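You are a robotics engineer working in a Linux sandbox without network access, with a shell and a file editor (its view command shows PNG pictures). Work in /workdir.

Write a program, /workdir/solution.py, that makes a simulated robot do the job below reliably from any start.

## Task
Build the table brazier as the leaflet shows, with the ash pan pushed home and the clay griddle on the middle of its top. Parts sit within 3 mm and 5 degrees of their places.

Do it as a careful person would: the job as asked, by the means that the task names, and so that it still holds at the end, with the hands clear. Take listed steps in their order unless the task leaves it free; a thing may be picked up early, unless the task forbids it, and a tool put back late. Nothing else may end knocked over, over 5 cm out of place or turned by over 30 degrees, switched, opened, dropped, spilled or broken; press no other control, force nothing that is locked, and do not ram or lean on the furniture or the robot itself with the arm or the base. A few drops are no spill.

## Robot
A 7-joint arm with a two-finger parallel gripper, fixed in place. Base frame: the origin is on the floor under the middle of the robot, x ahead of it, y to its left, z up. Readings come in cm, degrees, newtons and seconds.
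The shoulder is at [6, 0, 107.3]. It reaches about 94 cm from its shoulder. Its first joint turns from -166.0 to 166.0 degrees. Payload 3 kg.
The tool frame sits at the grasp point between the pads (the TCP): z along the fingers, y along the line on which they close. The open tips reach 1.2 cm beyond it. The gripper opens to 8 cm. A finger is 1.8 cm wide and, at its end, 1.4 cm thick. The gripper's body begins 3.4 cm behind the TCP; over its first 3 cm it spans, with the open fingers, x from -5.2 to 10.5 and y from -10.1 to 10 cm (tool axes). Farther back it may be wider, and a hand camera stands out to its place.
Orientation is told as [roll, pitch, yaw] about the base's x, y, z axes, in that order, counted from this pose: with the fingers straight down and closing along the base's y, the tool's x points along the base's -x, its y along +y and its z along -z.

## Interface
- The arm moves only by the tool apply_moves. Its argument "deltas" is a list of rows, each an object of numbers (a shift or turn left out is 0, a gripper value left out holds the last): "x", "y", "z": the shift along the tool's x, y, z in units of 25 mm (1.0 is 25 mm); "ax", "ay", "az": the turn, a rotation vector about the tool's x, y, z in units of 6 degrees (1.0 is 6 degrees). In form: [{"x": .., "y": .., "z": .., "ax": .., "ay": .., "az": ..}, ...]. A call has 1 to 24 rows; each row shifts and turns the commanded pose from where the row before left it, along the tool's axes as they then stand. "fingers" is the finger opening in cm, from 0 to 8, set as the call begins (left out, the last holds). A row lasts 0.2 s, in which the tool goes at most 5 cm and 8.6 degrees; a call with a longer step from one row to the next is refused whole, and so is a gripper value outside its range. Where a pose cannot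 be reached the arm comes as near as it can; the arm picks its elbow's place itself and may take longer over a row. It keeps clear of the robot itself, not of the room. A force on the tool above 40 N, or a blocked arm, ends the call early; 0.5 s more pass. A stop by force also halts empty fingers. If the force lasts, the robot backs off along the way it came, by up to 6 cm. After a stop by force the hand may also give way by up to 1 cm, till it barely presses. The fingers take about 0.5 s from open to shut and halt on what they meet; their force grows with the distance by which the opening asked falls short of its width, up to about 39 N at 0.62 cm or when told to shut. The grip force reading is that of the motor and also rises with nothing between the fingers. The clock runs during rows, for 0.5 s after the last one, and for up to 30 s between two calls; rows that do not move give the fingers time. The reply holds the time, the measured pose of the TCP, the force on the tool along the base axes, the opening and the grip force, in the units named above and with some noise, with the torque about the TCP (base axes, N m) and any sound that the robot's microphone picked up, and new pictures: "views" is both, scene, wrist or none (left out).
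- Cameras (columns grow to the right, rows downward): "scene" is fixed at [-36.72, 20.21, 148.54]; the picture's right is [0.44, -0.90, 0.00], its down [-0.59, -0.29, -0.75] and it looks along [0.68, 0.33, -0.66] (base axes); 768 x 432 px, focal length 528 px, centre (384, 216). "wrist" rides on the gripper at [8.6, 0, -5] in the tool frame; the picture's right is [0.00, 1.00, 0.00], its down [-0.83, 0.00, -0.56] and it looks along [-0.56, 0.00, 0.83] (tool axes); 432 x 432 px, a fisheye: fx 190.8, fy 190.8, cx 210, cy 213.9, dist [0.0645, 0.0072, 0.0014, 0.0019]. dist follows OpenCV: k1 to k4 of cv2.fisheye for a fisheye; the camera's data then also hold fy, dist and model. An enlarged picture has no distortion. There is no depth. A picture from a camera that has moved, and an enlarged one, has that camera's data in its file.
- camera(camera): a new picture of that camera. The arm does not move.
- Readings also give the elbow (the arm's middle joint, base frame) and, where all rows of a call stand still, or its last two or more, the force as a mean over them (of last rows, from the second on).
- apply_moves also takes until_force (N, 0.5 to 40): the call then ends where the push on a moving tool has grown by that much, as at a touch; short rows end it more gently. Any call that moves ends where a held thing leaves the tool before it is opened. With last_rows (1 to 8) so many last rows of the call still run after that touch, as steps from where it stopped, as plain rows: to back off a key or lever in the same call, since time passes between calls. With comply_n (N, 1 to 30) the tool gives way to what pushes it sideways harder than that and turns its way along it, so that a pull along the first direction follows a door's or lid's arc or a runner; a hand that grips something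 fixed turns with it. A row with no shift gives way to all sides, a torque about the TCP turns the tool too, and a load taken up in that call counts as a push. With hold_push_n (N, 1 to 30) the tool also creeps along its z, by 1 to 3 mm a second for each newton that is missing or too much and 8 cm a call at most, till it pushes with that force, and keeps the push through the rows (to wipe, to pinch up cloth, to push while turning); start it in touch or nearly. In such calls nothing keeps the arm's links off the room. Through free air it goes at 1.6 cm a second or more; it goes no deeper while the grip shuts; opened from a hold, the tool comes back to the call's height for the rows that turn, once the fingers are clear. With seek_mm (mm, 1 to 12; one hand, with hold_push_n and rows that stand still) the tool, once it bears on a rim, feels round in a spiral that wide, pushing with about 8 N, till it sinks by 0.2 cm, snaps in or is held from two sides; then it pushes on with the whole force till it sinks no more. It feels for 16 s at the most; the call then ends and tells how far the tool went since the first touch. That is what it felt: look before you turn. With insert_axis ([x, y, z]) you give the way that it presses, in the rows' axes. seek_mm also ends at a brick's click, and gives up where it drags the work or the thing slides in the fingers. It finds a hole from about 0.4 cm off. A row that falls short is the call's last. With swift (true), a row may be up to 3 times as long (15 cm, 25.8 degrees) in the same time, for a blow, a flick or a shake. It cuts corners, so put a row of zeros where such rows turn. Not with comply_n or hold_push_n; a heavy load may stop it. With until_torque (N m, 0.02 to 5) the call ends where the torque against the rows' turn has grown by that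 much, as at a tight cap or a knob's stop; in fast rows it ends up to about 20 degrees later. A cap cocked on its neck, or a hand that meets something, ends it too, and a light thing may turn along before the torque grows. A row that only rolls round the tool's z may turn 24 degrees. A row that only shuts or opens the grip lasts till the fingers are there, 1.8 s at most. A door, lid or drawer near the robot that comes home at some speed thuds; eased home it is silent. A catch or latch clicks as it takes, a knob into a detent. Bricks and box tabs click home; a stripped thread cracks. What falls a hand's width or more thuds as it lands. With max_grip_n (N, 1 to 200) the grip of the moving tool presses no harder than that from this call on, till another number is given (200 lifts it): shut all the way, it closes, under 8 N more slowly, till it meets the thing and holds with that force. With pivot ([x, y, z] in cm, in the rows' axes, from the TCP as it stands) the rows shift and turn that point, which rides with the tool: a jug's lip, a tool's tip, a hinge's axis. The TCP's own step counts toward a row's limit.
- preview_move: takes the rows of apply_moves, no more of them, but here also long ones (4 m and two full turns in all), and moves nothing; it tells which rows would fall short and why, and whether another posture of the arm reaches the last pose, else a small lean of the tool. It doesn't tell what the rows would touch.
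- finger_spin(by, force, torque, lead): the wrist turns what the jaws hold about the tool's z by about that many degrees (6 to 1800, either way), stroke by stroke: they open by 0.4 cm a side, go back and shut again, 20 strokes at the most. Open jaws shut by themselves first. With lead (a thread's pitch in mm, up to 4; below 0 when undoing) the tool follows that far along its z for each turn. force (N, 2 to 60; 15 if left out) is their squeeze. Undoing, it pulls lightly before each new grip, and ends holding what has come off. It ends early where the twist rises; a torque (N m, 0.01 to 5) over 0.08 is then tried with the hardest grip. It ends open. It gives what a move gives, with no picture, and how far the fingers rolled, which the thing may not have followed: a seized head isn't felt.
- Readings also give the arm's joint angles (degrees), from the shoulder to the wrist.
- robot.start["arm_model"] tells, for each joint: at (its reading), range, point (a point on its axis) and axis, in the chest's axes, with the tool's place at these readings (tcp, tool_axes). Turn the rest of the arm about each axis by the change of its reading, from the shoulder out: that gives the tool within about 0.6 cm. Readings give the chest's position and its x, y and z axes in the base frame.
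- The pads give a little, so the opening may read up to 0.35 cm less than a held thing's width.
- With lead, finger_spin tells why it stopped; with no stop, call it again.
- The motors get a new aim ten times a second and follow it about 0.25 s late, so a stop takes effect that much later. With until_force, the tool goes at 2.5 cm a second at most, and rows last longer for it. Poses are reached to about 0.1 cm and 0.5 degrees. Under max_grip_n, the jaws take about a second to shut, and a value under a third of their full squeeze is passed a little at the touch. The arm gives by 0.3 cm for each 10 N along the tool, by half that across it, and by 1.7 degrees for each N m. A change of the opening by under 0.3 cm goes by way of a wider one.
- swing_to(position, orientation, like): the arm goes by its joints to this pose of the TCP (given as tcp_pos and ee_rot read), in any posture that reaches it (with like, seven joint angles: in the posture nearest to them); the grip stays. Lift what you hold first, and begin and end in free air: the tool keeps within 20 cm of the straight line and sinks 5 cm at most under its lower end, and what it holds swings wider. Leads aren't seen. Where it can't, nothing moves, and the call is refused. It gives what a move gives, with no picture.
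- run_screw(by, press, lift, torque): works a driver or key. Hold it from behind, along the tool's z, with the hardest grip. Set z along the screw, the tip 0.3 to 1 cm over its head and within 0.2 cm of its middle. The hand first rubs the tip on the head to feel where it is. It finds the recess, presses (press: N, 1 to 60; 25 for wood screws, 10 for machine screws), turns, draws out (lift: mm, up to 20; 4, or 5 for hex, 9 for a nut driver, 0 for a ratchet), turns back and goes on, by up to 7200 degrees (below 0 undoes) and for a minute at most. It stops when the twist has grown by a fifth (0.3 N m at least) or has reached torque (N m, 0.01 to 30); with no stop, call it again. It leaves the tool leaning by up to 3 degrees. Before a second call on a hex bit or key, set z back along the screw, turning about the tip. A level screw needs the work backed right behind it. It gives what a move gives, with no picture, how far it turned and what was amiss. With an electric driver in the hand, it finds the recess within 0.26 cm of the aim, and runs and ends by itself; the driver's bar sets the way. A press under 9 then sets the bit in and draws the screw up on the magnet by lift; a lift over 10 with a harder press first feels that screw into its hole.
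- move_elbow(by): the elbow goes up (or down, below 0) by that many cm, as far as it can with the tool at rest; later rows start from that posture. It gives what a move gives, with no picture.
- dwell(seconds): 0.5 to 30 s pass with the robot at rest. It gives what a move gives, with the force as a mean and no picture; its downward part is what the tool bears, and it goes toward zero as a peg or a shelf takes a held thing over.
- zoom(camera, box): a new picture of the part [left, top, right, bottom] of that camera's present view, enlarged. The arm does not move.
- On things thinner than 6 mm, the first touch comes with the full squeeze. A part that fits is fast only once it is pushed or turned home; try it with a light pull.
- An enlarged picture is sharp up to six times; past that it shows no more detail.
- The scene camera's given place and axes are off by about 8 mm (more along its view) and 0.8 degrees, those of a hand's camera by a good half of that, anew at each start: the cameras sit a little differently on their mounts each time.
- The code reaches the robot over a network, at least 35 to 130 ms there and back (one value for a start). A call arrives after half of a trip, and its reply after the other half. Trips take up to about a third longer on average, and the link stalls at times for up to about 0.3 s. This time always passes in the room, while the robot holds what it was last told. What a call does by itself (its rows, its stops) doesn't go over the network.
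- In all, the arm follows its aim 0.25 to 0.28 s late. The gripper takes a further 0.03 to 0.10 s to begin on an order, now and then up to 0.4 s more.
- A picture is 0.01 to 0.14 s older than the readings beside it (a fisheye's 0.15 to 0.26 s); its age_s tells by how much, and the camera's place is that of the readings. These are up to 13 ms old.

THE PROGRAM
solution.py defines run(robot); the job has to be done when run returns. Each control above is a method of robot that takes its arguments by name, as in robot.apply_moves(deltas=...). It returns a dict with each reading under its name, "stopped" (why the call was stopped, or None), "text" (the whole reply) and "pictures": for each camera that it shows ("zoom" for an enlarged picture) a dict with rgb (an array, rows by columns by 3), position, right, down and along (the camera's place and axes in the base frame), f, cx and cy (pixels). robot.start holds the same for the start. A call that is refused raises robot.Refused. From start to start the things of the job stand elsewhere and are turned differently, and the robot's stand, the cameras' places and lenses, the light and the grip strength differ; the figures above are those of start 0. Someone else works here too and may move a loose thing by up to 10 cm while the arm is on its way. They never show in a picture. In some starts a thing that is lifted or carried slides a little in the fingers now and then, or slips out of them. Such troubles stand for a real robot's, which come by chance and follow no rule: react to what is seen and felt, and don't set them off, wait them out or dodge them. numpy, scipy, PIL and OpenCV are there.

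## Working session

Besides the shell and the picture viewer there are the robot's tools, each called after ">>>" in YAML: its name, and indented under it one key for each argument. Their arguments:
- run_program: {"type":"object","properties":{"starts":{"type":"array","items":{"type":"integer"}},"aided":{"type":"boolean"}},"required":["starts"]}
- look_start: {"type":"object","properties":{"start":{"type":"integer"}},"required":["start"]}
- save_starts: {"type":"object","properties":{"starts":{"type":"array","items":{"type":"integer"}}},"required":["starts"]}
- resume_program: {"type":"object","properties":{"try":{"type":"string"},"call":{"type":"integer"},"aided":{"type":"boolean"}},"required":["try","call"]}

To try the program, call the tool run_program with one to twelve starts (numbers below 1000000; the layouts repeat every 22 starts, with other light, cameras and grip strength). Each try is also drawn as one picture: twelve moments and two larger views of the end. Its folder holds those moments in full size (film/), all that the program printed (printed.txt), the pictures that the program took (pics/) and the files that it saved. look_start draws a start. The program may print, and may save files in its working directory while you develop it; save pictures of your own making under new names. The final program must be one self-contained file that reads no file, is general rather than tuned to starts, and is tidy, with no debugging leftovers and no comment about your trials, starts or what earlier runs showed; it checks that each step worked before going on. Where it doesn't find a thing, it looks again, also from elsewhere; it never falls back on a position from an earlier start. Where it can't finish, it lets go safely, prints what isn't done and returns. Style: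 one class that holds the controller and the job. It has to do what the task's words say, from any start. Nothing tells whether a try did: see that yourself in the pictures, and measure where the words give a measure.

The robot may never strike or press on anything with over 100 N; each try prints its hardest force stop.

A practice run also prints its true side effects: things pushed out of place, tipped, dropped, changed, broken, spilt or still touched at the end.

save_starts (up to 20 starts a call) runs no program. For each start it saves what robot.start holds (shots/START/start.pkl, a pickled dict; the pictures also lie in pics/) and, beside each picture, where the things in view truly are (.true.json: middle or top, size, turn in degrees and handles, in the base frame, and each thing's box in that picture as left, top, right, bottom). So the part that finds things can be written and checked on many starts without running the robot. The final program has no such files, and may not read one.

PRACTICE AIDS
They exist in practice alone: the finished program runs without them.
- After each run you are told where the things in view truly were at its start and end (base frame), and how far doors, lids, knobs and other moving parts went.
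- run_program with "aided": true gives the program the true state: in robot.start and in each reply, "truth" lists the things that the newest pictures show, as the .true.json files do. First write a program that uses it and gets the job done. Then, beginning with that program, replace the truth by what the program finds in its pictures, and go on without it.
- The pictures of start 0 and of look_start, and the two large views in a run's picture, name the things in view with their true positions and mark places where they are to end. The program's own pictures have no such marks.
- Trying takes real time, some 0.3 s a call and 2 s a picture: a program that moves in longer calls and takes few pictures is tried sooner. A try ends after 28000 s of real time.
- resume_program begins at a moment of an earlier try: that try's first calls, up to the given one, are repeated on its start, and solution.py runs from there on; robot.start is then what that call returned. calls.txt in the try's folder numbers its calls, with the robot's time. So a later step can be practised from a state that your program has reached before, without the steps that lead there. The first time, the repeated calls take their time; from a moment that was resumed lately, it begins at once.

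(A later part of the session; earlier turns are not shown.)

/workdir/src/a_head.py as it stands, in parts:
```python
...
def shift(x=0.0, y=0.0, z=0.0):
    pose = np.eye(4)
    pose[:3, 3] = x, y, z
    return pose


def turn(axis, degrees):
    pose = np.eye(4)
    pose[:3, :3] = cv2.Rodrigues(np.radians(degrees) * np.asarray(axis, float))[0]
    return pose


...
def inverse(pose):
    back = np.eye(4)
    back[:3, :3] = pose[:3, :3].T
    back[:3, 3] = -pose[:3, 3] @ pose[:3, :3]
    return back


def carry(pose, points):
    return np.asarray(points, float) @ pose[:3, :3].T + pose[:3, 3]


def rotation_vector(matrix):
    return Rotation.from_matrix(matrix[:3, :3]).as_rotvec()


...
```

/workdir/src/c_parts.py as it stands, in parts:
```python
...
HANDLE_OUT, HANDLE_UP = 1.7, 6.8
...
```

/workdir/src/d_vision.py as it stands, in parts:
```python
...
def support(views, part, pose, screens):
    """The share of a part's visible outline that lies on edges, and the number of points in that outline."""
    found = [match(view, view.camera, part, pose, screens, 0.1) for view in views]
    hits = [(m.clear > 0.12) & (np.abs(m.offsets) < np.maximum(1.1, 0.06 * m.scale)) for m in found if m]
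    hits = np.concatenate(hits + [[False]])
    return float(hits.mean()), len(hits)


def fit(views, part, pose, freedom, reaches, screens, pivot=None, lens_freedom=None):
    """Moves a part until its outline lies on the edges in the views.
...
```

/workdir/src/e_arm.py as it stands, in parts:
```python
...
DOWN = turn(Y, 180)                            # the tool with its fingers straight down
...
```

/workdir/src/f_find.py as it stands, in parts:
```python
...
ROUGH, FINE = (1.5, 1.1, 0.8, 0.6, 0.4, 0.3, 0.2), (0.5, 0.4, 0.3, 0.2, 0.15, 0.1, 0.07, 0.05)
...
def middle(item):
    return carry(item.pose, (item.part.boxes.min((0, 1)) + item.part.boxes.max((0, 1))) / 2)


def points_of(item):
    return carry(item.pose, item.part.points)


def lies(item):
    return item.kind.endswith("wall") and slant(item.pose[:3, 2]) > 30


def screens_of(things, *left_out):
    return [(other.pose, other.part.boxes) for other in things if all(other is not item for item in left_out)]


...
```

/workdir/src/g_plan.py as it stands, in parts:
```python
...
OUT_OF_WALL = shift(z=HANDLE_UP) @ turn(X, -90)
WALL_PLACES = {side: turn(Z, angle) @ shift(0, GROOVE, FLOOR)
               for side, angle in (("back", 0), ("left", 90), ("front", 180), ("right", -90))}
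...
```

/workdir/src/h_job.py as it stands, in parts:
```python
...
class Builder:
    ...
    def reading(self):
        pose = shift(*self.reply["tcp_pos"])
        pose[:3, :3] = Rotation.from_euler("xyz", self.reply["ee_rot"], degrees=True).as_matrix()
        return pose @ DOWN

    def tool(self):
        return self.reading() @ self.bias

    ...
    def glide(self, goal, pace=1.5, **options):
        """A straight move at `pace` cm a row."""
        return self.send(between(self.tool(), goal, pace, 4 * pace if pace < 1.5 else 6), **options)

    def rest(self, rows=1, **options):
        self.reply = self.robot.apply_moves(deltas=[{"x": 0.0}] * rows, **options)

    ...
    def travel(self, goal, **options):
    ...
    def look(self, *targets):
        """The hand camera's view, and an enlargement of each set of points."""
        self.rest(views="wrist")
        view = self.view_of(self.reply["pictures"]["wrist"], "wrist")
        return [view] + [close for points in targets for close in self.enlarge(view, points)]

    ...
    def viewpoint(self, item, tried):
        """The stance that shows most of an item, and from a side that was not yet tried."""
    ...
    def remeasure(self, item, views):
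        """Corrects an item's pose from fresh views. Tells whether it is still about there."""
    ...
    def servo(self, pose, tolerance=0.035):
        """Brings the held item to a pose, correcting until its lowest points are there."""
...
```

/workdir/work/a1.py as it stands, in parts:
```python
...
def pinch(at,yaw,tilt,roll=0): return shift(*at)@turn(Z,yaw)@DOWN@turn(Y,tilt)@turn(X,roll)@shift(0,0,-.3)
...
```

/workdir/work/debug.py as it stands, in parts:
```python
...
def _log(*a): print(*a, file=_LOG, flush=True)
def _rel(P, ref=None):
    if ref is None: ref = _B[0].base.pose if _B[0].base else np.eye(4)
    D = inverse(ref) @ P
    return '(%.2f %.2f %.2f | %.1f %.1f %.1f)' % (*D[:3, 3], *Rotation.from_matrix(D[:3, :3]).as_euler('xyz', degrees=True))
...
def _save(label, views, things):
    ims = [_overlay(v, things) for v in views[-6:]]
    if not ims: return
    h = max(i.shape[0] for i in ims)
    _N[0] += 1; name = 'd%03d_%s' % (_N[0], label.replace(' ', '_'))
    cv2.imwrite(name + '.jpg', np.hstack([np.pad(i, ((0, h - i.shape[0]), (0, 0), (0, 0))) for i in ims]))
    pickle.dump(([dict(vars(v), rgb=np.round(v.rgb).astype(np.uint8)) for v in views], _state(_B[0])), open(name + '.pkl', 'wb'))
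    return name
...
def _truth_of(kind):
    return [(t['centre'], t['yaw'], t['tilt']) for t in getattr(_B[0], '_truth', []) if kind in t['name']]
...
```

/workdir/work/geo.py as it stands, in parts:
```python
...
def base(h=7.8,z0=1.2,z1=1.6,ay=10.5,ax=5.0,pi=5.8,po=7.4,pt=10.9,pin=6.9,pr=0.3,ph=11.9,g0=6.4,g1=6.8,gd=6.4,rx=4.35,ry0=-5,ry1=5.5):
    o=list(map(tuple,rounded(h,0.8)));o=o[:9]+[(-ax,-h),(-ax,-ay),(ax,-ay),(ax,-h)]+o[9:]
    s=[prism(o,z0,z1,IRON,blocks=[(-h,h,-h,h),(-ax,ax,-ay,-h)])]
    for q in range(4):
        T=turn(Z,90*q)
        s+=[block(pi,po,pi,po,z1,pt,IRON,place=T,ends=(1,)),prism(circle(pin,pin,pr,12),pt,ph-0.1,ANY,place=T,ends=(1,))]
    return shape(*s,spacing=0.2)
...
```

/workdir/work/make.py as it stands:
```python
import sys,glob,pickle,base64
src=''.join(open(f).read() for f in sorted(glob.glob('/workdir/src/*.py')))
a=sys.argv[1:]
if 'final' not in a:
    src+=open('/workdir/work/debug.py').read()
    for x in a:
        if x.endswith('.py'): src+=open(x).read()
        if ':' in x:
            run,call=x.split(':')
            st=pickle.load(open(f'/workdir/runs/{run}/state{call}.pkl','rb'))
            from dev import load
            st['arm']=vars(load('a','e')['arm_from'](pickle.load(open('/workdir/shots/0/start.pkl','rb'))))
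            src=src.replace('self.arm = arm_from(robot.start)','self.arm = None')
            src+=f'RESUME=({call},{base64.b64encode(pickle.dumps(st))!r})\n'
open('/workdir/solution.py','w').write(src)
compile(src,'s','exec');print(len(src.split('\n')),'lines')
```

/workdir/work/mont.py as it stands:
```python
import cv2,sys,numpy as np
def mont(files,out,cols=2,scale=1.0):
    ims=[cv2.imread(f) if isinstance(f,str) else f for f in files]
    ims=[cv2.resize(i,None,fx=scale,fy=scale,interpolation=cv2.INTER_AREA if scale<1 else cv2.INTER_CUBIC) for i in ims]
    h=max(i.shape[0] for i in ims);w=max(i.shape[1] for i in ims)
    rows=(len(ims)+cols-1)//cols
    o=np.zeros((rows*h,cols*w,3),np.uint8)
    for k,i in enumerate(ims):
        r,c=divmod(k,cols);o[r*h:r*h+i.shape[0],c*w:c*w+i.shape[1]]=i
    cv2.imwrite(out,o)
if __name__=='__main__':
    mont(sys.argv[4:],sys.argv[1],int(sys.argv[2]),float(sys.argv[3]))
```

View /workdir/work/m1.png

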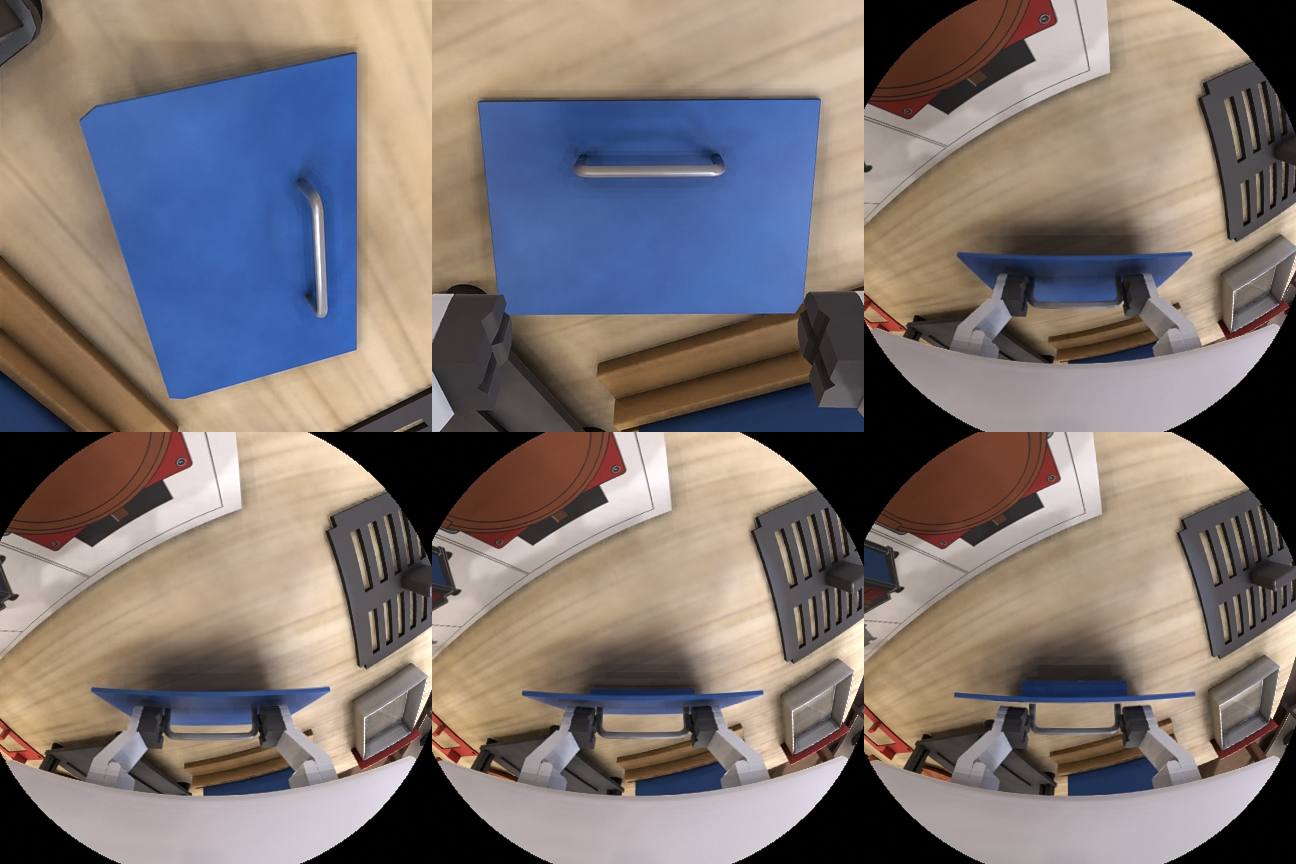

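```bash
cd /workdir/runs/017*/pics; python3 - <<'E'
import cv2,sys
sys.path.insert(0,'/workdir/work')
from mont import mont
ims=[cv2.resize(cv2.imread(f)[235:335,110:320],None,fx=3.3,fy=3.3,interpolation=cv2.INTER_CUBIC) for f in('041_wrist.png','047_wrist.png','050_wrist.png','054_wrist.png')]
ims.append(cv2.resize(cv2.imread('034_zoom.png')[270:432,0:120],None,fx=2,fy=2));ims.append(cv2.resize(cv2.imread('029_zoom.png')[160:330,270:360],None,fx=1.9,fy=1.9))
mont(ims,'/workdir/work/m1.png',2)
E
```

```text
(no output)
```

View /workdir/work/m1.png

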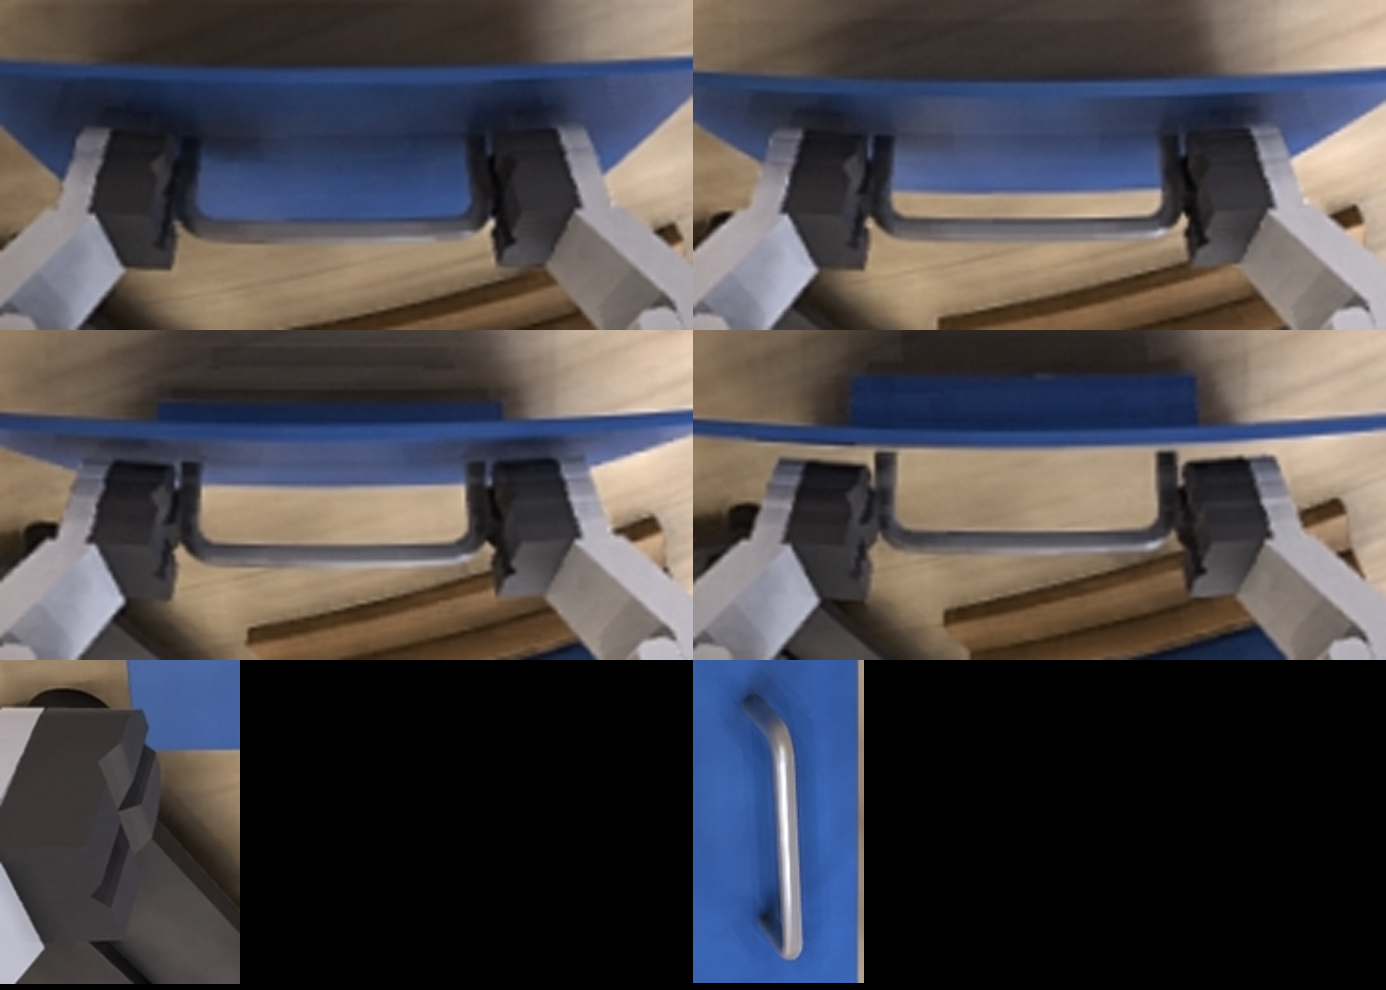

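```bash
cd /workdir/work && cat > x2.py <<'E'
def EXPERIMENT(b):
    item=next(t for t in b.things if lies(t))
    b.travel(b.viewpoint(item, []));views=b.look(points_of(item));b.remeasure(item,views)
    grip=pinch(0,0,.4,-90,-10,5.4,1.3,frame=OUT_OF_WALL)
    b.travel(shift(z=7)@item.pose@grip.pose,fingers=float(grip.opening))
    b.remeasure(item,views+b.look(points_of(item)))
    goal=item.pose@grip.pose
    b.glide(shift(z=2.5)@goal,until_force=8);b.glide(goal,.4,until_force=5)
    b.rest(4,fingers=0.0)
    item.in_hand=inverse(b.tool())@item.pose;b.held=item
    def tell(tag):
        v=b.look();_log('   ==',tag,_truth_of('handle wall')[0],_rel(item.pose))
    b.glide(shift(z=3)@b.tool(),.5);tell('up')
    b.glide(shift(z=6)@b.tool(),1);tell('up')
    b.rest(15);tell('wait')
    for n in (28,22,17,13,10):
        b.rest(4,fingers=0.0,max_grip_n=n);tell('n%d'%n)
    b.rest(4,fingers=0.0,max_grip_n=200);tell('hard')
    for i in range(3):
        b.glide(b.tool()@turn(Y,-12),1.5);tell('turn')
    b.rest(20);tell('wait')
E
python3 make.py 016_start9:20 x2.py
```

```text
1300 lines
```

>>> resume_program:
  try: "016_start9"
  call: 20
  aided: true

```text
start 9: the program ran to its end; ended at 77 s after 35 calls; force stops 0; side effects: none; picture: runs/018_start9/film.png
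truly, at the start (base frame, cm): pierced wall middle [41.3, 39.5, 79.3], turned 1.0 degrees; handle wall middle [40.9, 59.4, 75.5], turned 157.0 degrees; handle wall middle [41.3, 47.4, 79.3], turned 1.0 degrees; draught wall middle [41.4, 36.2, 79.3], turned 1.0 degrees; ash pan middle [58.5, 45.9, 75.7], turned 10.0 degrees; fire grate middle [59.1, 63.5, 75.5], turned 9.0 degrees; pot frame middle [1.0, 62.5, 75.0], turned 0.0 degrees; clay griddle middle [4.8, 43.1, 75.5], turned 87.0 degrees; wall rack middle [41.3, 42.3, 75.1], turned 1.0 degrees
truly, at the end (base frame, cm): pierced wall middle [41.3, 39.5, 79.3], turned 1.0 degrees; handle wall middle [41.7, 64.9, 75.5], turned 164.0 degrees; handle wall middle [41.3, 47.4, 79.3], turned 1.0 degrees; draught wall middle [41.4, 36.2, 79.3], turned 1.0 degrees; ash pan middle [58.5, 45.9, 75.7], turned 10.0 degrees; fire grate middle [59.1, 63.5, 75.5], turned 9.0 degrees; pot frame middle [1.0, 62.5, 75.0], turned 0.0 degrees; clay griddle middle [4.8, 43.1, 75.5], turned 87.0 degrees; wall rack middle [41.3, 42.3, 75.1], turned 1.0 degrees; brazier base middle [23.5, 49.1, 79.9], turned 0.0 degrees; brazier leaflet middle [26.5, 80.6, 87.3], turned 0.0 degrees
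calls 55 t 77.4 real 36 cpu 1
```

```bash
cd /workdir/runs/018* && sed -n '9,$p' log.txt | grep -v "'views'\|  @" | cut -c1-170 | sed 's/apply//'; cd pics;  python3 - <<'E'
import cv2,sys,glob
sys.path.insert(0,'/workdir/work')
from mont import mont
ims=[cv2.resize(cv2.imread(f)[200:345,110:320],None,fx=1.7,fy=1.7,interpolation=cv2.INTER_CUBIC) for f in sorted(glob.glob('*wrist.png'))[3:]]
mont(ims,'/workdir/work/m1.png',4)
E
```

```text
   #29 t43.8 4 {'fingers': 0.0} (18.26 11.29 2.39 | 0.1 5.6 67.0) F [0.2, 0.46, 0.22] T [-0.03, -0.04, 0.04] w 5.23 22.1 q   
   #30 t45.6 6 {} (18.34 11.20 5.29 | 0.1 5.5 67.0) F [-0.1, -0.4, -2.6] T [0.02, -0.03, -0.02] w 5.25 21.4 q   
   == up ([41.0, 59.7, 76.9], 157.0, 69) (15.69 4.84 5.36 | 105.1 -0.1 156.9)
   #32 t48.3 7 {} (18.47 11.32 11.38 | 0.2 5.5 67.0) F [0.5, 0.6, -2.6] T [0.06, -0.04, 0.01] w 5.21 21.5 q [46, 49, 19, 78, -17, 61, 2]  
   == up ([41.1, 59.7, 82.9], 157.0, 69) (15.83 4.98 11.45 | 105.1 -0.2 156.9)
   #34 t52.7 15 {} (18.47 11.31 11.33 | 0.1 5.5 67.0) F [0.16, -0.02, -2.34] T [0.04, -0.03, 0.03] w 5.21 21.7 q [46, 49, 19, 78, -17, 61, 2]  
   == wait ([41.1, 59.7, 82.9], 157.0, 69) (15.83 4.98 11.45 | 105.1 -0.2 156.9)
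   #36 t54.8 4 {'fingers': 0.0, 'max_grip_n': 28} (18.47 11.31 11.33 | 0.1 5.5 67.0) F [0.07, 0.1, -2.32] T [0.05, -0.05, -0.01] w 5.21 21.3 q   
   == n28 ([41.1, 59.7, 82.9], 157.0, 69) (15.83 4.98 11.45 | 105.1 -0.2 156.9)
   #38 t57.0 4 {'fingers': 0.0, 'max_grip_n': 22} (18.47 11.31 11.33 | 0.1 5.5 67.0) F [0.2, -0.08, -2.19] T [0.07, -0.02, 0.0] w 5.21 21.8 q   
   == n22 ([41.1, 59.7, 82.9], 157.0, 69) (15.83 4.98 11.45 | 105.1 -0.2 156.9)
   #40 t59.2 4 {'fingers': 0.0, 'max_grip_n': 17} (18.47 11.31 11.34 | 0.1 5.5 67.0) F [0.05, -0.03, -2.33] T [0.06, 0.0, -0.03] w 5.21 21.6 q   
   == n17 ([41.1, 59.7, 82.9], 157.0, 69) (15.83 4.98 11.45 | 105.1 -0.2 156.9)
   #42 t61.1 4 {'fingers': 0.0, 'max_grip_n': 13} (18.48 11.36 11.50 | 0.1 5.4 67.0) F [-0.06, -0.18, -1.96] T [0.01, -0.01, -0.02] w 3.06 0.3 q  stopped in row 3: t
   == n13 ([41.7, 64.9, 75.5], 164.0, 105) (15.83 4.98 11.45 | 105.1 -0.2 156.9)
   #44 t63.2 4 {'fingers': 0.0, 'max_grip_n': 10} (18.48 11.36 11.51 | 0.1 5.4 67.0) F [-0.05, 0.17, 0.22] T [0.01, 0.04, -0.03] w 0.0 0.1 q   
   == n10 ([41.7, 64.9, 75.5], 164.0, 105) (15.83 4.98 11.45 | 105.1 -0.2 156.9)
   #46 t65.4 4 {'fingers': 0.0, 'max_grip_n': 200} (18.48 11.36 11.51 | 0.1 5.4 67.0) F [0.14, -0.19, -0.07] T [0.0, 0.0, 0.02] w 0.0 0.1 q   
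   == hard ([41.7, 64.9, 75.5], 164.0, 105) (15.83 4.98 11.45 | 105.1 -0.2 156.9)
   #48 t67.3 3 {} (18.53 11.35 11.43 | 0.2 -6.4 67.1) F [-0.1, 1.0, -0.1] T [-0.05, 0.0, -0.02] w 0.0 0.1 q   
   == turn ([41.7, 64.9, 75.5], 164.0, 105) (15.96 5.11 10.06 | 93.2 -0.2 157.0)
   #50 t69.3 3 {} (18.50 11.43 11.52 | 0.0 -18.5 67.1) F [0.5, 0.4, 0.6] T [-0.02, 0.03, -0.02] w 0.0 0.1 q   
   == turn ([41.7, 64.9, 75.5], 164.0, 105) (16.08 5.61 8.76 | 81.1 0.0 157.0)
   #52 t71.2 3 {} (18.41 11.41 11.57 | 0.4 -30.5 67.0) F [0.1, 0.3, -0.2] T [-0.04, 0.01, 0.02] w 0.0 0.1 q   
   == turn ([41.7, 64.9, 75.5], 164.0, 105) (16.30 6.24 7.50 | 69.1 -0.3 157.1)
   #54 t76.6 20 {} (18.42 11.38 11.52 | 0.4 -30.4 67.0) F [-0.11, 0.11, 0.02] T [0.01, 0.02, 0.0] w 0.0 0.1 q [43, 40, 14, 108, -25, 4, 10]  
   == wait ([41.7, 64.9, 75.5], 164.0, 105) (16.30 6.24 7.50 | 69.1 -0.3 157.1)
```

View /workdir/work/m1.png

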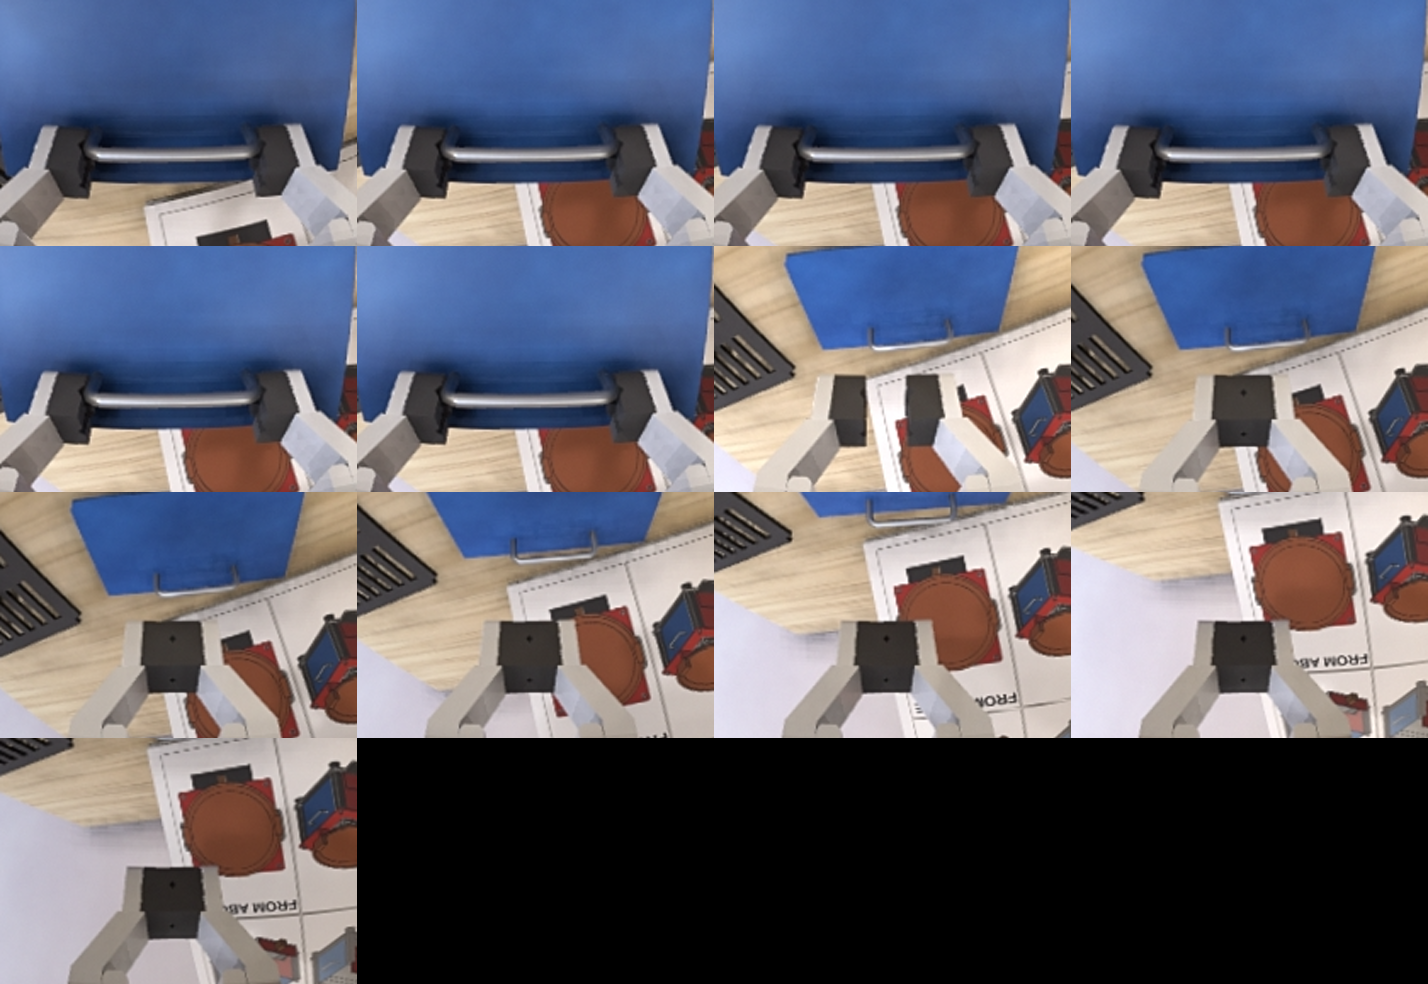

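```bash
cd /workdir/work && cat > x2.py <<'E'
def EXPERIMENT(b):
    item=next(t for t in b.things if lies(t))
    b.travel(b.viewpoint(item, []));views=b.look(points_of(item));b.remeasure(item,views)
    grip=item.grip=pinch(0,0,FLOOR_,90,20,5.4,1.3,frame=OUT_OF_WALL)
    b.travel(shift(z=7)@item.pose@grip.pose,fingers=float(grip.opening))
    b.remeasure(item,views+b.look(points_of(item)))
    goal=item.pose@grip.pose
    b.glide(shift(z=2.5)@goal,until_force=8);b.glide(goal,.4,until_force=5)
    b.rest(4,fingers=0.0)
    item.in_hand=inverse(b.tool())@item.pose;b.held=item;first=item.in_hand
    def tell(tag):
        v=b.look(points_of(item));T=b.tool();sc=screens_of(b.things,item);R=[]
        for a in range(-16,73,8):
            P=T@first@shift(0,.8,HANDLE_UP)@turn(X,-a)@shift(0,-.8,-HANDLE_UP)
            P,_=fit(v,item.part,P,(.4,.2,.4,1,8,1),ROUGH[2:]+FINE[3:],sc,T);R.append((support(v,item.part,P,sc)[0],a,P))
        s,a,P=max(R,key=lambda r:r[0]);item.pose=P;item.in_hand=inverse(T)@P
        _log('   ==',tag,_truth_of('handle wall')[0],'%.2f'%s,a,_rel(P),middle(item).round(1),'tool in wall',_rel(T,P),_save(tag,v,b.things))
    b.glide(shift(z=3)@b.tool(),.5)
    b.glide(shift(z=6)@b.tool(),1);tell('up')
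    goal=b.base.pose@WALL_PLACES['left']
    for i in range(2):
        b.travel(shift(z=10.3)@goal@inverse(item.in_hand));tell('over')
    b.rest(20);tell('wait')
    b.servo(shift(z=9.45)@goal);tell('servo')
    b.servo(shift(z=9.45)@goal)
    b.glide(shift(z=8.3)@goal@inverse(item.in_hand),.1,until_force=3);tell('in')
    b.glide(shift(z=.3)@goal@inverse(item.in_hand),.4,until_force=6);tell('down')
FLOOR_=.4
E
python3 make.py 016_start9:20 x2.py; cat > show.sh <<'E'
#!/bin/bash
# usage: show.sh run glob cols scale
cd /workdir/runs/$1*; python3 /workdir/work/mont.py /workdir/work/m1.png ${3:-2} ${4:-0.5} $2
E
chmod +x show.sh
```

```text
1307 lines
```

>>> resume_program:
  try: "016_start9"
  call: 20
  aided: true

```text
start 9: the program ran to its end; ended at 92 s after 44 calls; force stops 0; side effects: br side0 is still touched; picture: runs/019_start9/film.png
truly, at the start (base frame, cm): pierced wall middle [41.3, 39.5, 79.3], turned 1.0 degrees; handle wall middle [40.9, 59.4, 75.5], turned 157.0 degrees; handle wall middle [41.3, 47.4, 79.3], turned 1.0 degrees; draught wall middle [41.4, 36.2, 79.3], turned 1.0 degrees; ash pan middle [58.5, 45.9, 75.7], turned 10.0 degrees; fire grate middle [59.1, 63.5, 75.5], turned 9.0 degrees; pot frame middle [1.0, 62.5, 75.0], turned 0.0 degrees; clay griddle middle [4.8, 43.1, 75.5], turned 87.0 degrees; wall rack middle [41.3, 42.3, 75.1], turned 1.0 degrees
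truly, at the end (base frame, cm): pierced wall middle [41.3, 39.5, 79.3], turned 1.0 degrees; handle wall middle [16.8, 50.4, 82.0], turned 90.0 degrees; handle wall middle [41.3, 47.4, 79.3], turned 1.0 degrees; draught wall middle [41.4, 36.2, 79.3], turned 1.0 degrees; ash pan middle [58.5, 45.9, 75.7], turned 10.0 degrees; fire grate middle [59.1, 63.5, 75.5], turned 9.0 degrees; pot frame middle [1.0, 62.5, 75.0], turned 0.0 degrees; clay griddle middle [4.8, 43.1, 75.5], turned 87.0 degrees; brazier base middle [23.5, 49.1, 79.9], turned 0.0 degrees; wall rack middle [41.3, 42.3, 75.1], turned 1.0 degrees; brazier leaflet middle [26.5, 80.4, 87.3], turned 0.0 degrees
calls 64 t 91.5 real 53 cpu 6
```

```bash
cd /workdir/runs/019* && sed -n '9,$p' log.txt | grep -v "'views'" | cut -c1-210 | sed 's/apply//'; /workdir/work/show.sh 019 'd00[3-9]*.jpg' 2 0.55
```

```text
   #29 t47.2 7 {'until_force': 5} (18.41 11.25 2.45 | -0.0 5.2 -112.9) F [-0.2, -1.2, -0.7] T [0.01, 0.05, 0.03] w 6.68 0.0 q [27, 63, 42, 85, -52, 46, -161]  
   #30 t48.8 4 {'fingers': 0.0} (18.42 11.25 2.45 | -0.0 5.2 -113.3) F [-0.03, -0.01, -0.05] T [0.0, 0.05, -0.06] w 5.24 22.4 q   
   #31 t50.8 7 {} (18.49 11.19 5.31 | -0.0 5.2 -113.3) F [0.8, 0.0, -1.4] T [0.01, -0.04, 0.0] w 5.24 21.6 q [25, 60, 43, 87, -50, 48, -161]  
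      @ (15.71 4.84 5.28 | 104.6 -0.1 157.0)
   #32 t52.6 6 {} (18.43 11.07 11.48 | -0.1 5.2 -113.3) F [0.1, 0.5, -2.1] T [0.04, 0.0, -0.02] w 5.24 21.8 q   
      @ (15.65 4.72 11.45 | 104.6 -0.2 157.0)
   == up ([41.1, 59.6, 82.8], 157.0, 62) 0.82 24 (16.06 5.70 6.55 | 62.3 0.2 156.9) [41.1 59.8 82.8] tool in wall (-0.02 1.58 7.56 | -179.2 -67.6 -90.7) d003_up
   #35 t59.6 24 {} (-7.12 0.17 25.29 | 11.8 63.7 -169.7) F [0.5, -0.5, -2.4] T [0.05, 0.05, 0.0] w 5.24 21.1 q [55, 15, 44, 126, -71, 86, -46]  
   #36 t61.0 4 {} (-8.12 -0.18 19.70 | -0.2 67.5 180.0) F [0.0, -0.2, -2.1] T [0.01, 0.04, 0.0] w 5.24 21.1 q   
   == over ([16.7, 50.4, 90.5], 90.0, 2) 0.71 16 (-6.76 -0.05 12.02 | 1.9 0.3 90.0) [16.7 50.6 90.5] tool in wall (-0.05 1.63 7.60 | -178.9 -69.4 -90.9) d004_over
   #39 t63.5 2 {} (-8.10 -0.18 19.72 | -1.6 69.2 178.8) F [-0.4, 0.6, -2.3] T [0.0, 0.01, 0.0] w 5.24 21.3 q   
   == over ([16.8, 50.5, 90.6], 90.0, 0) 0.70 40 (-6.53 -0.01 12.14 | 0.2 -0.3 90.1) [16.8 50.6 90.7] tool in wall (-0.02 1.62 7.59 | -179.0 -69.5 -90.8) d005_over
   #42 t69.5 20 {} (-8.10 -0.17 19.74 | -1.6 69.2 178.7) F [-0.02, -0.13, -2.32] T [-0.01, 0.0, -0.01] w 5.24 21.9 q [60, 23, 42, 127, -80, 90, -32]  
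   == wait ([16.8, 50.5, 90.6], 90.0, 1) 0.67 16 (-6.60 -0.02 12.12 | 0.7 -0.2 90.1) [16.8 50.6 90.6] tool in wall (-0.02 1.63 7.58 | -178.9 -70.0 -91.0) d006_wait
   #45 t72.1 3 {'until_force': 6} (-8.28 -0.06 18.85 | -1.2 70.2 179.1) F [0.5, 0.0, -3.8] T [-0.01, 0.05, 0.01] w 5.24 21.8 q   
      @ (-6.65 0.07 11.26 | -0.3 -0.1 90.1)
   #46 t72.9 1 {'until_force': 6} (-8.24 -0.19 18.81 | -0.7 69.6 179.6) F [0.6, 0.7, -2.0] T [0.04, 0.02, 0.0] w 5.24 21.0 q   
      @ (-6.69 -0.08 11.20 | 0.3 0.1 90.1)
   #47 t73.7 1 {'until_force': 6} (-8.09 -0.15 18.91 | -1.1 70.0 179.2) F [-0.7, 0.0, -3.4] T [0.02, 0.06, -0.03] w 5.24 21.3 q   
      @ (-6.49 -0.02 11.31 | -0.1 -0.0 90.1)
   #48 t74.4 1 {'until_force': 6} (-8.23 -0.01 18.85 | -1.1 69.9 178.7) F [0.1, 1.0, -2.3] T [0.02, 0.03, 0.03] w 5.24 21.3 q   
      @ (-6.64 0.10 11.25 | 0.0 -0.0 89.6)
   #49 t75.2 1 {'until_force': 6} (-8.18 -0.14 18.93 | -1.0 69.9 179.3) F [-0.4, -0.7, -2.3] T [0.04, 0.02, -0.02] w 5.24 21.5 q   
      @ (-6.59 -0.02 11.33 | 0.0 -0.0 90.1)
   == servo ([16.7, 50.5, 89.7], 90.0, 1) 0.68 16 (-6.68 -0.01 11.31 | 0.8 -0.0 90.0) [16.7 50.6 89.8] tool in wall (-0.03 1.64 7.57 | -178.8 -70.7 -90.9) d007_servo
   #52 t77.5 1 {'until_force': 6} (-8.17 -0.05 18.77 | -0.5 71.0 179.8) F [-0.6, 0.4, -3.2] T [-0.01, 0.05, 0.03] w 5.24 22.0 q   
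      @ (-6.52 0.05 11.20 | -0.3 0.1 90.0)
   #53 t78.2 1 {'until_force': 6} (-8.28 -0.19 18.77 | 0.0 70.5 -179.7) F [-1.0, 0.1, -2.0] T [-0.02, -0.01, 0.03] w 5.24 21.6 q   
      @ (-6.69 -0.11 11.18 | 0.2 0.3 90.1)
   #54 t79.0 1 {'until_force': 6} (-8.18 -0.03 18.89 | -1.8 70.6 178.6) F [0.4, 0.2, -2.0] T [-0.02, 0.02, -0.02] w 5.24 21.7 q   
      @ (-6.58 0.13 11.31 | 0.1 -0.3 90.1)
   #55 t79.8 1 {'until_force': 6} (-8.17 -0.14 18.89 | -1.7 70.6 178.7) F [-0.8, -0.1, -3.2] T [0.0, 0.06, -0.01] w 5.23 21.2 q   
      @ (-6.57 0.01 11.31 | 0.1 -0.3 90.1)
   #56 t80.5 1 {'until_force': 6} (-8.10 -0.15 18.74 | -0.3 70.7 180.0) F [-0.7, -0.6, -3.2] T [-0.01, 0.02, 0.0] w 5.23 21.6 q   
      @ (-6.49 -0.06 11.16 | -0.0 0.2 90.0)
   #57 t81.3 1 {'until_force': 6} (-8.33 -0.18 18.88 | -0.3 70.6 179.5) F [-0.9, -0.4, -2.7] T [-0.01, 0.04, -0.01] w 5.23 22.0 q   
      @ (-6.73 -0.10 11.30 | 0.1 0.2 89.5)
   #58 t82.1 1 {'until_force': 6} (-8.18 -0.05 18.78 | -0.7 71.0 179.7) F [0.9, 0.1, -2.5] T [-0.02, 0.06, 0.01] w 5.23 21.7 q   
      @ (-6.53 0.06 11.21 | -0.3 0.1 90.1)
   #59 t85.1 12 {'until_force': 3} (-8.29 -0.21 17.64 | -1.7 70.2 178.7) F [-0.7, -0.7, -1.8] T [0.0, 0.02, -0.04] w 5.23 21.5 q [62, 27, 40, 126, -82, 92, -29]  
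      @ (-6.74 -0.06 10.05 | 0.5 -0.3 90.1)
   == in ([16.7, 50.4, 88.5], 90.0, 0) 0.67 16 (-6.70 -0.06 10.07 | 0.3 -0.2 90.0) [16.6 50.5 88.6] tool in wall (-0.02 1.64 7.57 | -178.9 -70.6 -90.9) d008_in
   #62 t90.8 20 {'until_force': 6} (-8.19 -0.23 11.14 | -1.1 70.6 179.2) F [-0.9, -0.7, -2.0] T [-0.05, 0.03, -0.06] w 5.23 21.1 q [64, 37, 37, 124, -86, 94, -23] stopped in row 19: the force on the tool c
      @ (-6.55 -0.11 3.58 | -0.1 -0.1 90.1)
   == down ([16.8, 50.4, 82.0], 90.0, 0) 0.74 32 (-7.48 -0.08 3.44 | 6.5 -0.2 90.1) [16.3 50.5 81.9] tool in wall (-0.04 1.58 7.53 | -179.3 -77.1 -90.6) d009_down
```

View /workdir/work/m1.png

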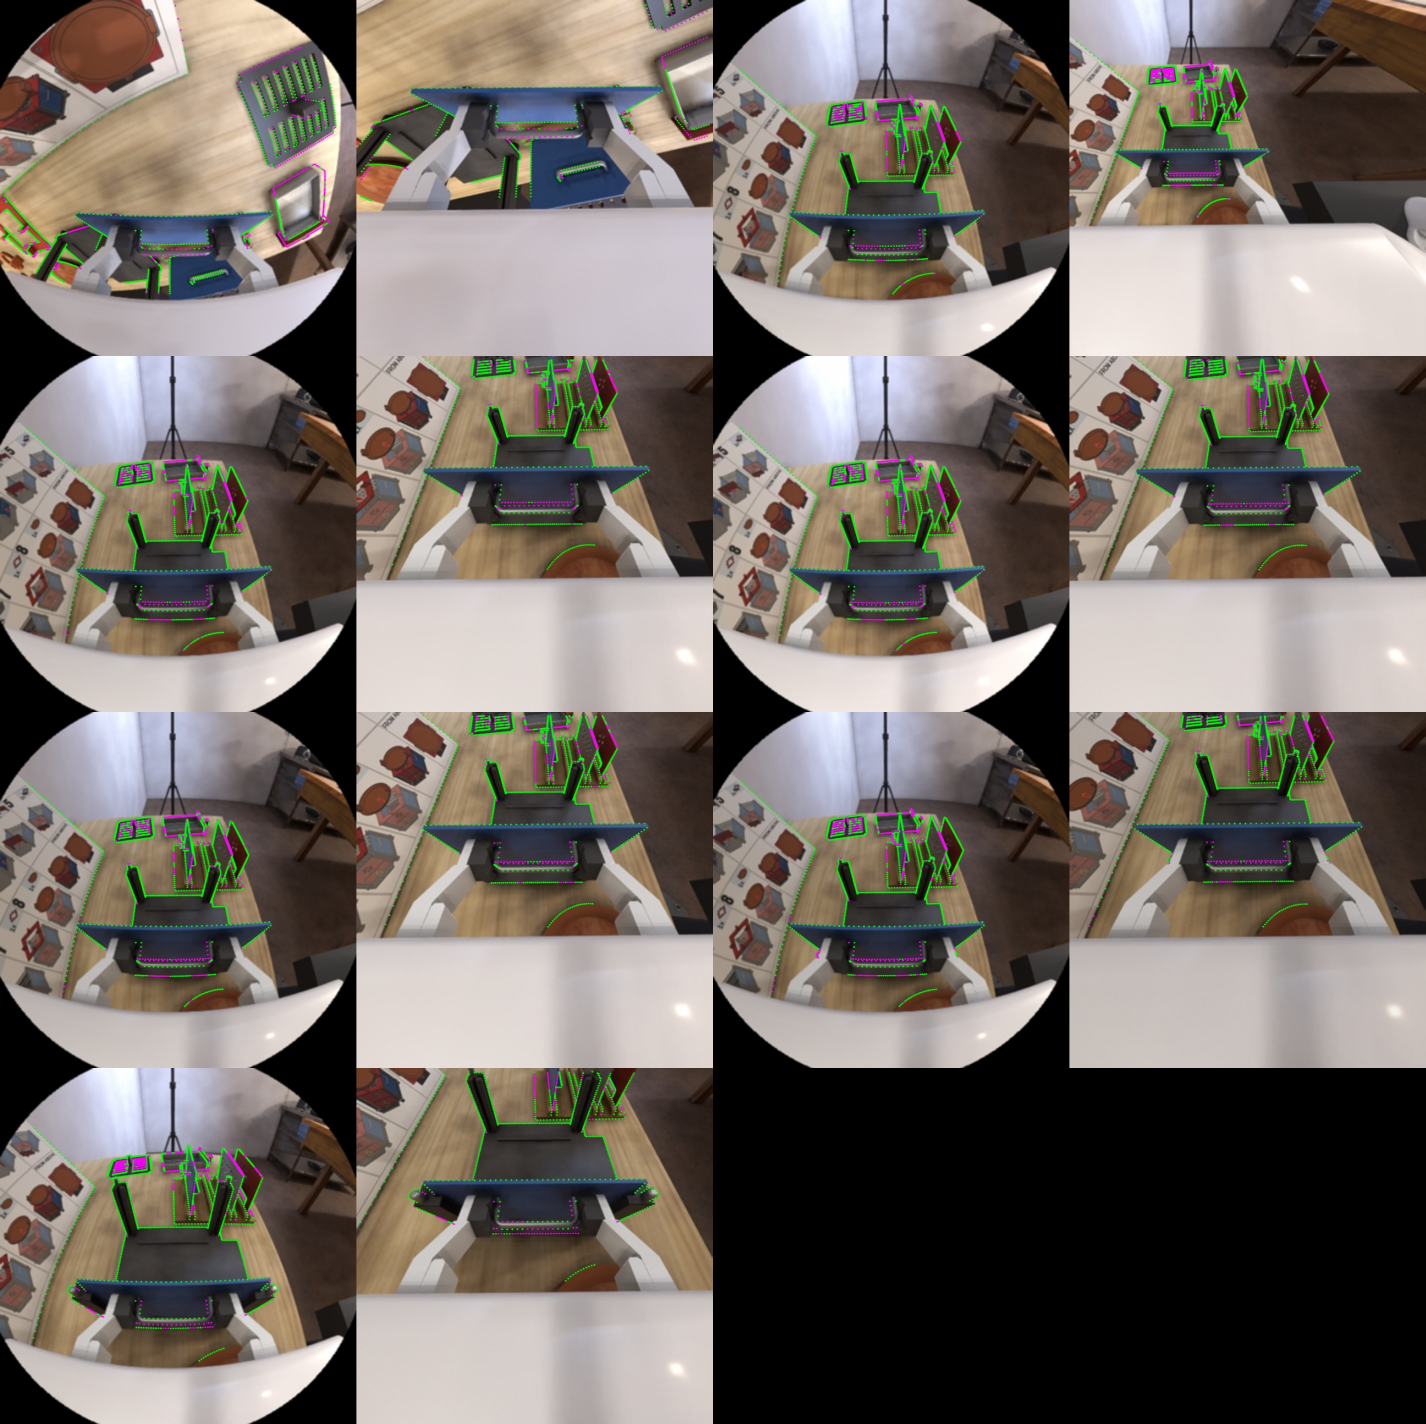

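```bash
cd /workdir/work && cat > x3.py <<'E'
def EXPERIMENT(b):
    goal=b.base.pose@shift(0,6.6,22)@DOWN
    b.travel(goal);cmd=goal;out=[]
    def mv(tag,dx=0,dy=0,dz=0,rows=1,**k):
        nonlocal cmd
        b.reply=b.robot.r.apply_moves(deltas=[dict(x=-dx/2.5/rows,y=dy/2.5/rows,z=-dz/2.5/rows)]*rows,**k)
        cmd=shift(dx,dy,dz)@cmd;T=b.reading();e=T[:3,3]-cmd[:3,3];r=np.degrees(rotation_vector(T@inverse(cmd)))
        tip=carry(T,(0,0,8))-carry(cmd,(0,0,8))
        _log(tag,'%5.2f %5.2f %5.2f | %5.2f %5.2f %5.2f | %4.1f %4.1f %4.1f | tip %5.2f %5.2f'%(dx,dy,dz,*e,*r,*tip[:2]),b.reply['joint angles'])
    mv('zero');mv('zero')
    for i in range(4): mv('tiny',dy=.01)
    for i in range(4): mv('y',dy=.05)
    for i in range(4): mv('y',dy=-.05)
    for i in range(3):
        mv('down',dz=-.3,rows=3);mv('down',dz=-.3,rows=3);mv('down',dz=-1,rows=10);mv('up',dz=1.6,rows=4)
    for i in range(3):
        mv('downf',dz=-1,rows=10,until_force=5);mv('up',dz=1,rows=4)
    for i in range(3): mv('zero',rows=5)
E
python3 make.py 016_start9:20 x3.py
```

```text
1297 lines
```

>>> resume_program:
  try: "016_start9"
  call: 20

```text
start 9: the program ran to its end; ended at 78 s after 36 calls; force stops 0; side effects: none; picture: runs/020_start9/film.png
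truly, at the start (base frame, cm): pierced wall middle [41.3, 39.5, 79.3], turned 1.0 degrees; handle wall middle [40.9, 59.4, 75.5], turned 157.0 degrees; handle wall middle [41.3, 47.4, 79.3], turned 1.0 degrees; draught wall middle [41.4, 36.2, 79.3], turned 1.0 degrees; ash pan middle [58.5, 45.9, 75.7], turned 10.0 degrees; fire grate middle [59.1, 63.5, 75.5], turned 9.0 degrees; pot frame middle [1.0, 62.5, 75.0], turned 0.0 degrees; clay griddle middle [4.8, 43.1, 75.5], turned 87.0 degrees; wall rack middle [41.3, 42.3, 75.1], turned 1.0 degrees
truly, at the end (base frame, cm): pierced wall middle [41.3, 39.5, 79.3], turned 1.0 degrees; handle wall middle [40.9, 59.4, 75.5], turned 157.0 degrees; handle wall middle [41.3, 47.4, 79.3], turned 1.0 degrees; draught wall middle [41.4, 36.2, 79.3], turned 1.0 degrees; ash pan middle [58.5, 45.9, 75.7], turned 10.0 degrees; fire grate middle [59.1, 63.5, 75.5], turned 9.0 degrees; pot frame middle [1.0, 62.5, 75.0], turned 0.0 degrees; clay griddle middle [4.8, 43.1, 75.5], turned 87.0 degrees; brazier base middle [23.5, 49.1, 79.9], turned 0.0 degrees; brazier leaflet middle [26.5, 80.4, 87.3], turned 0.0 degrees; wall rack middle [41.3, 42.3, 75.1], turned 1.0 degrees
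calls 21 t 78.0 real 16 cpu 0
```

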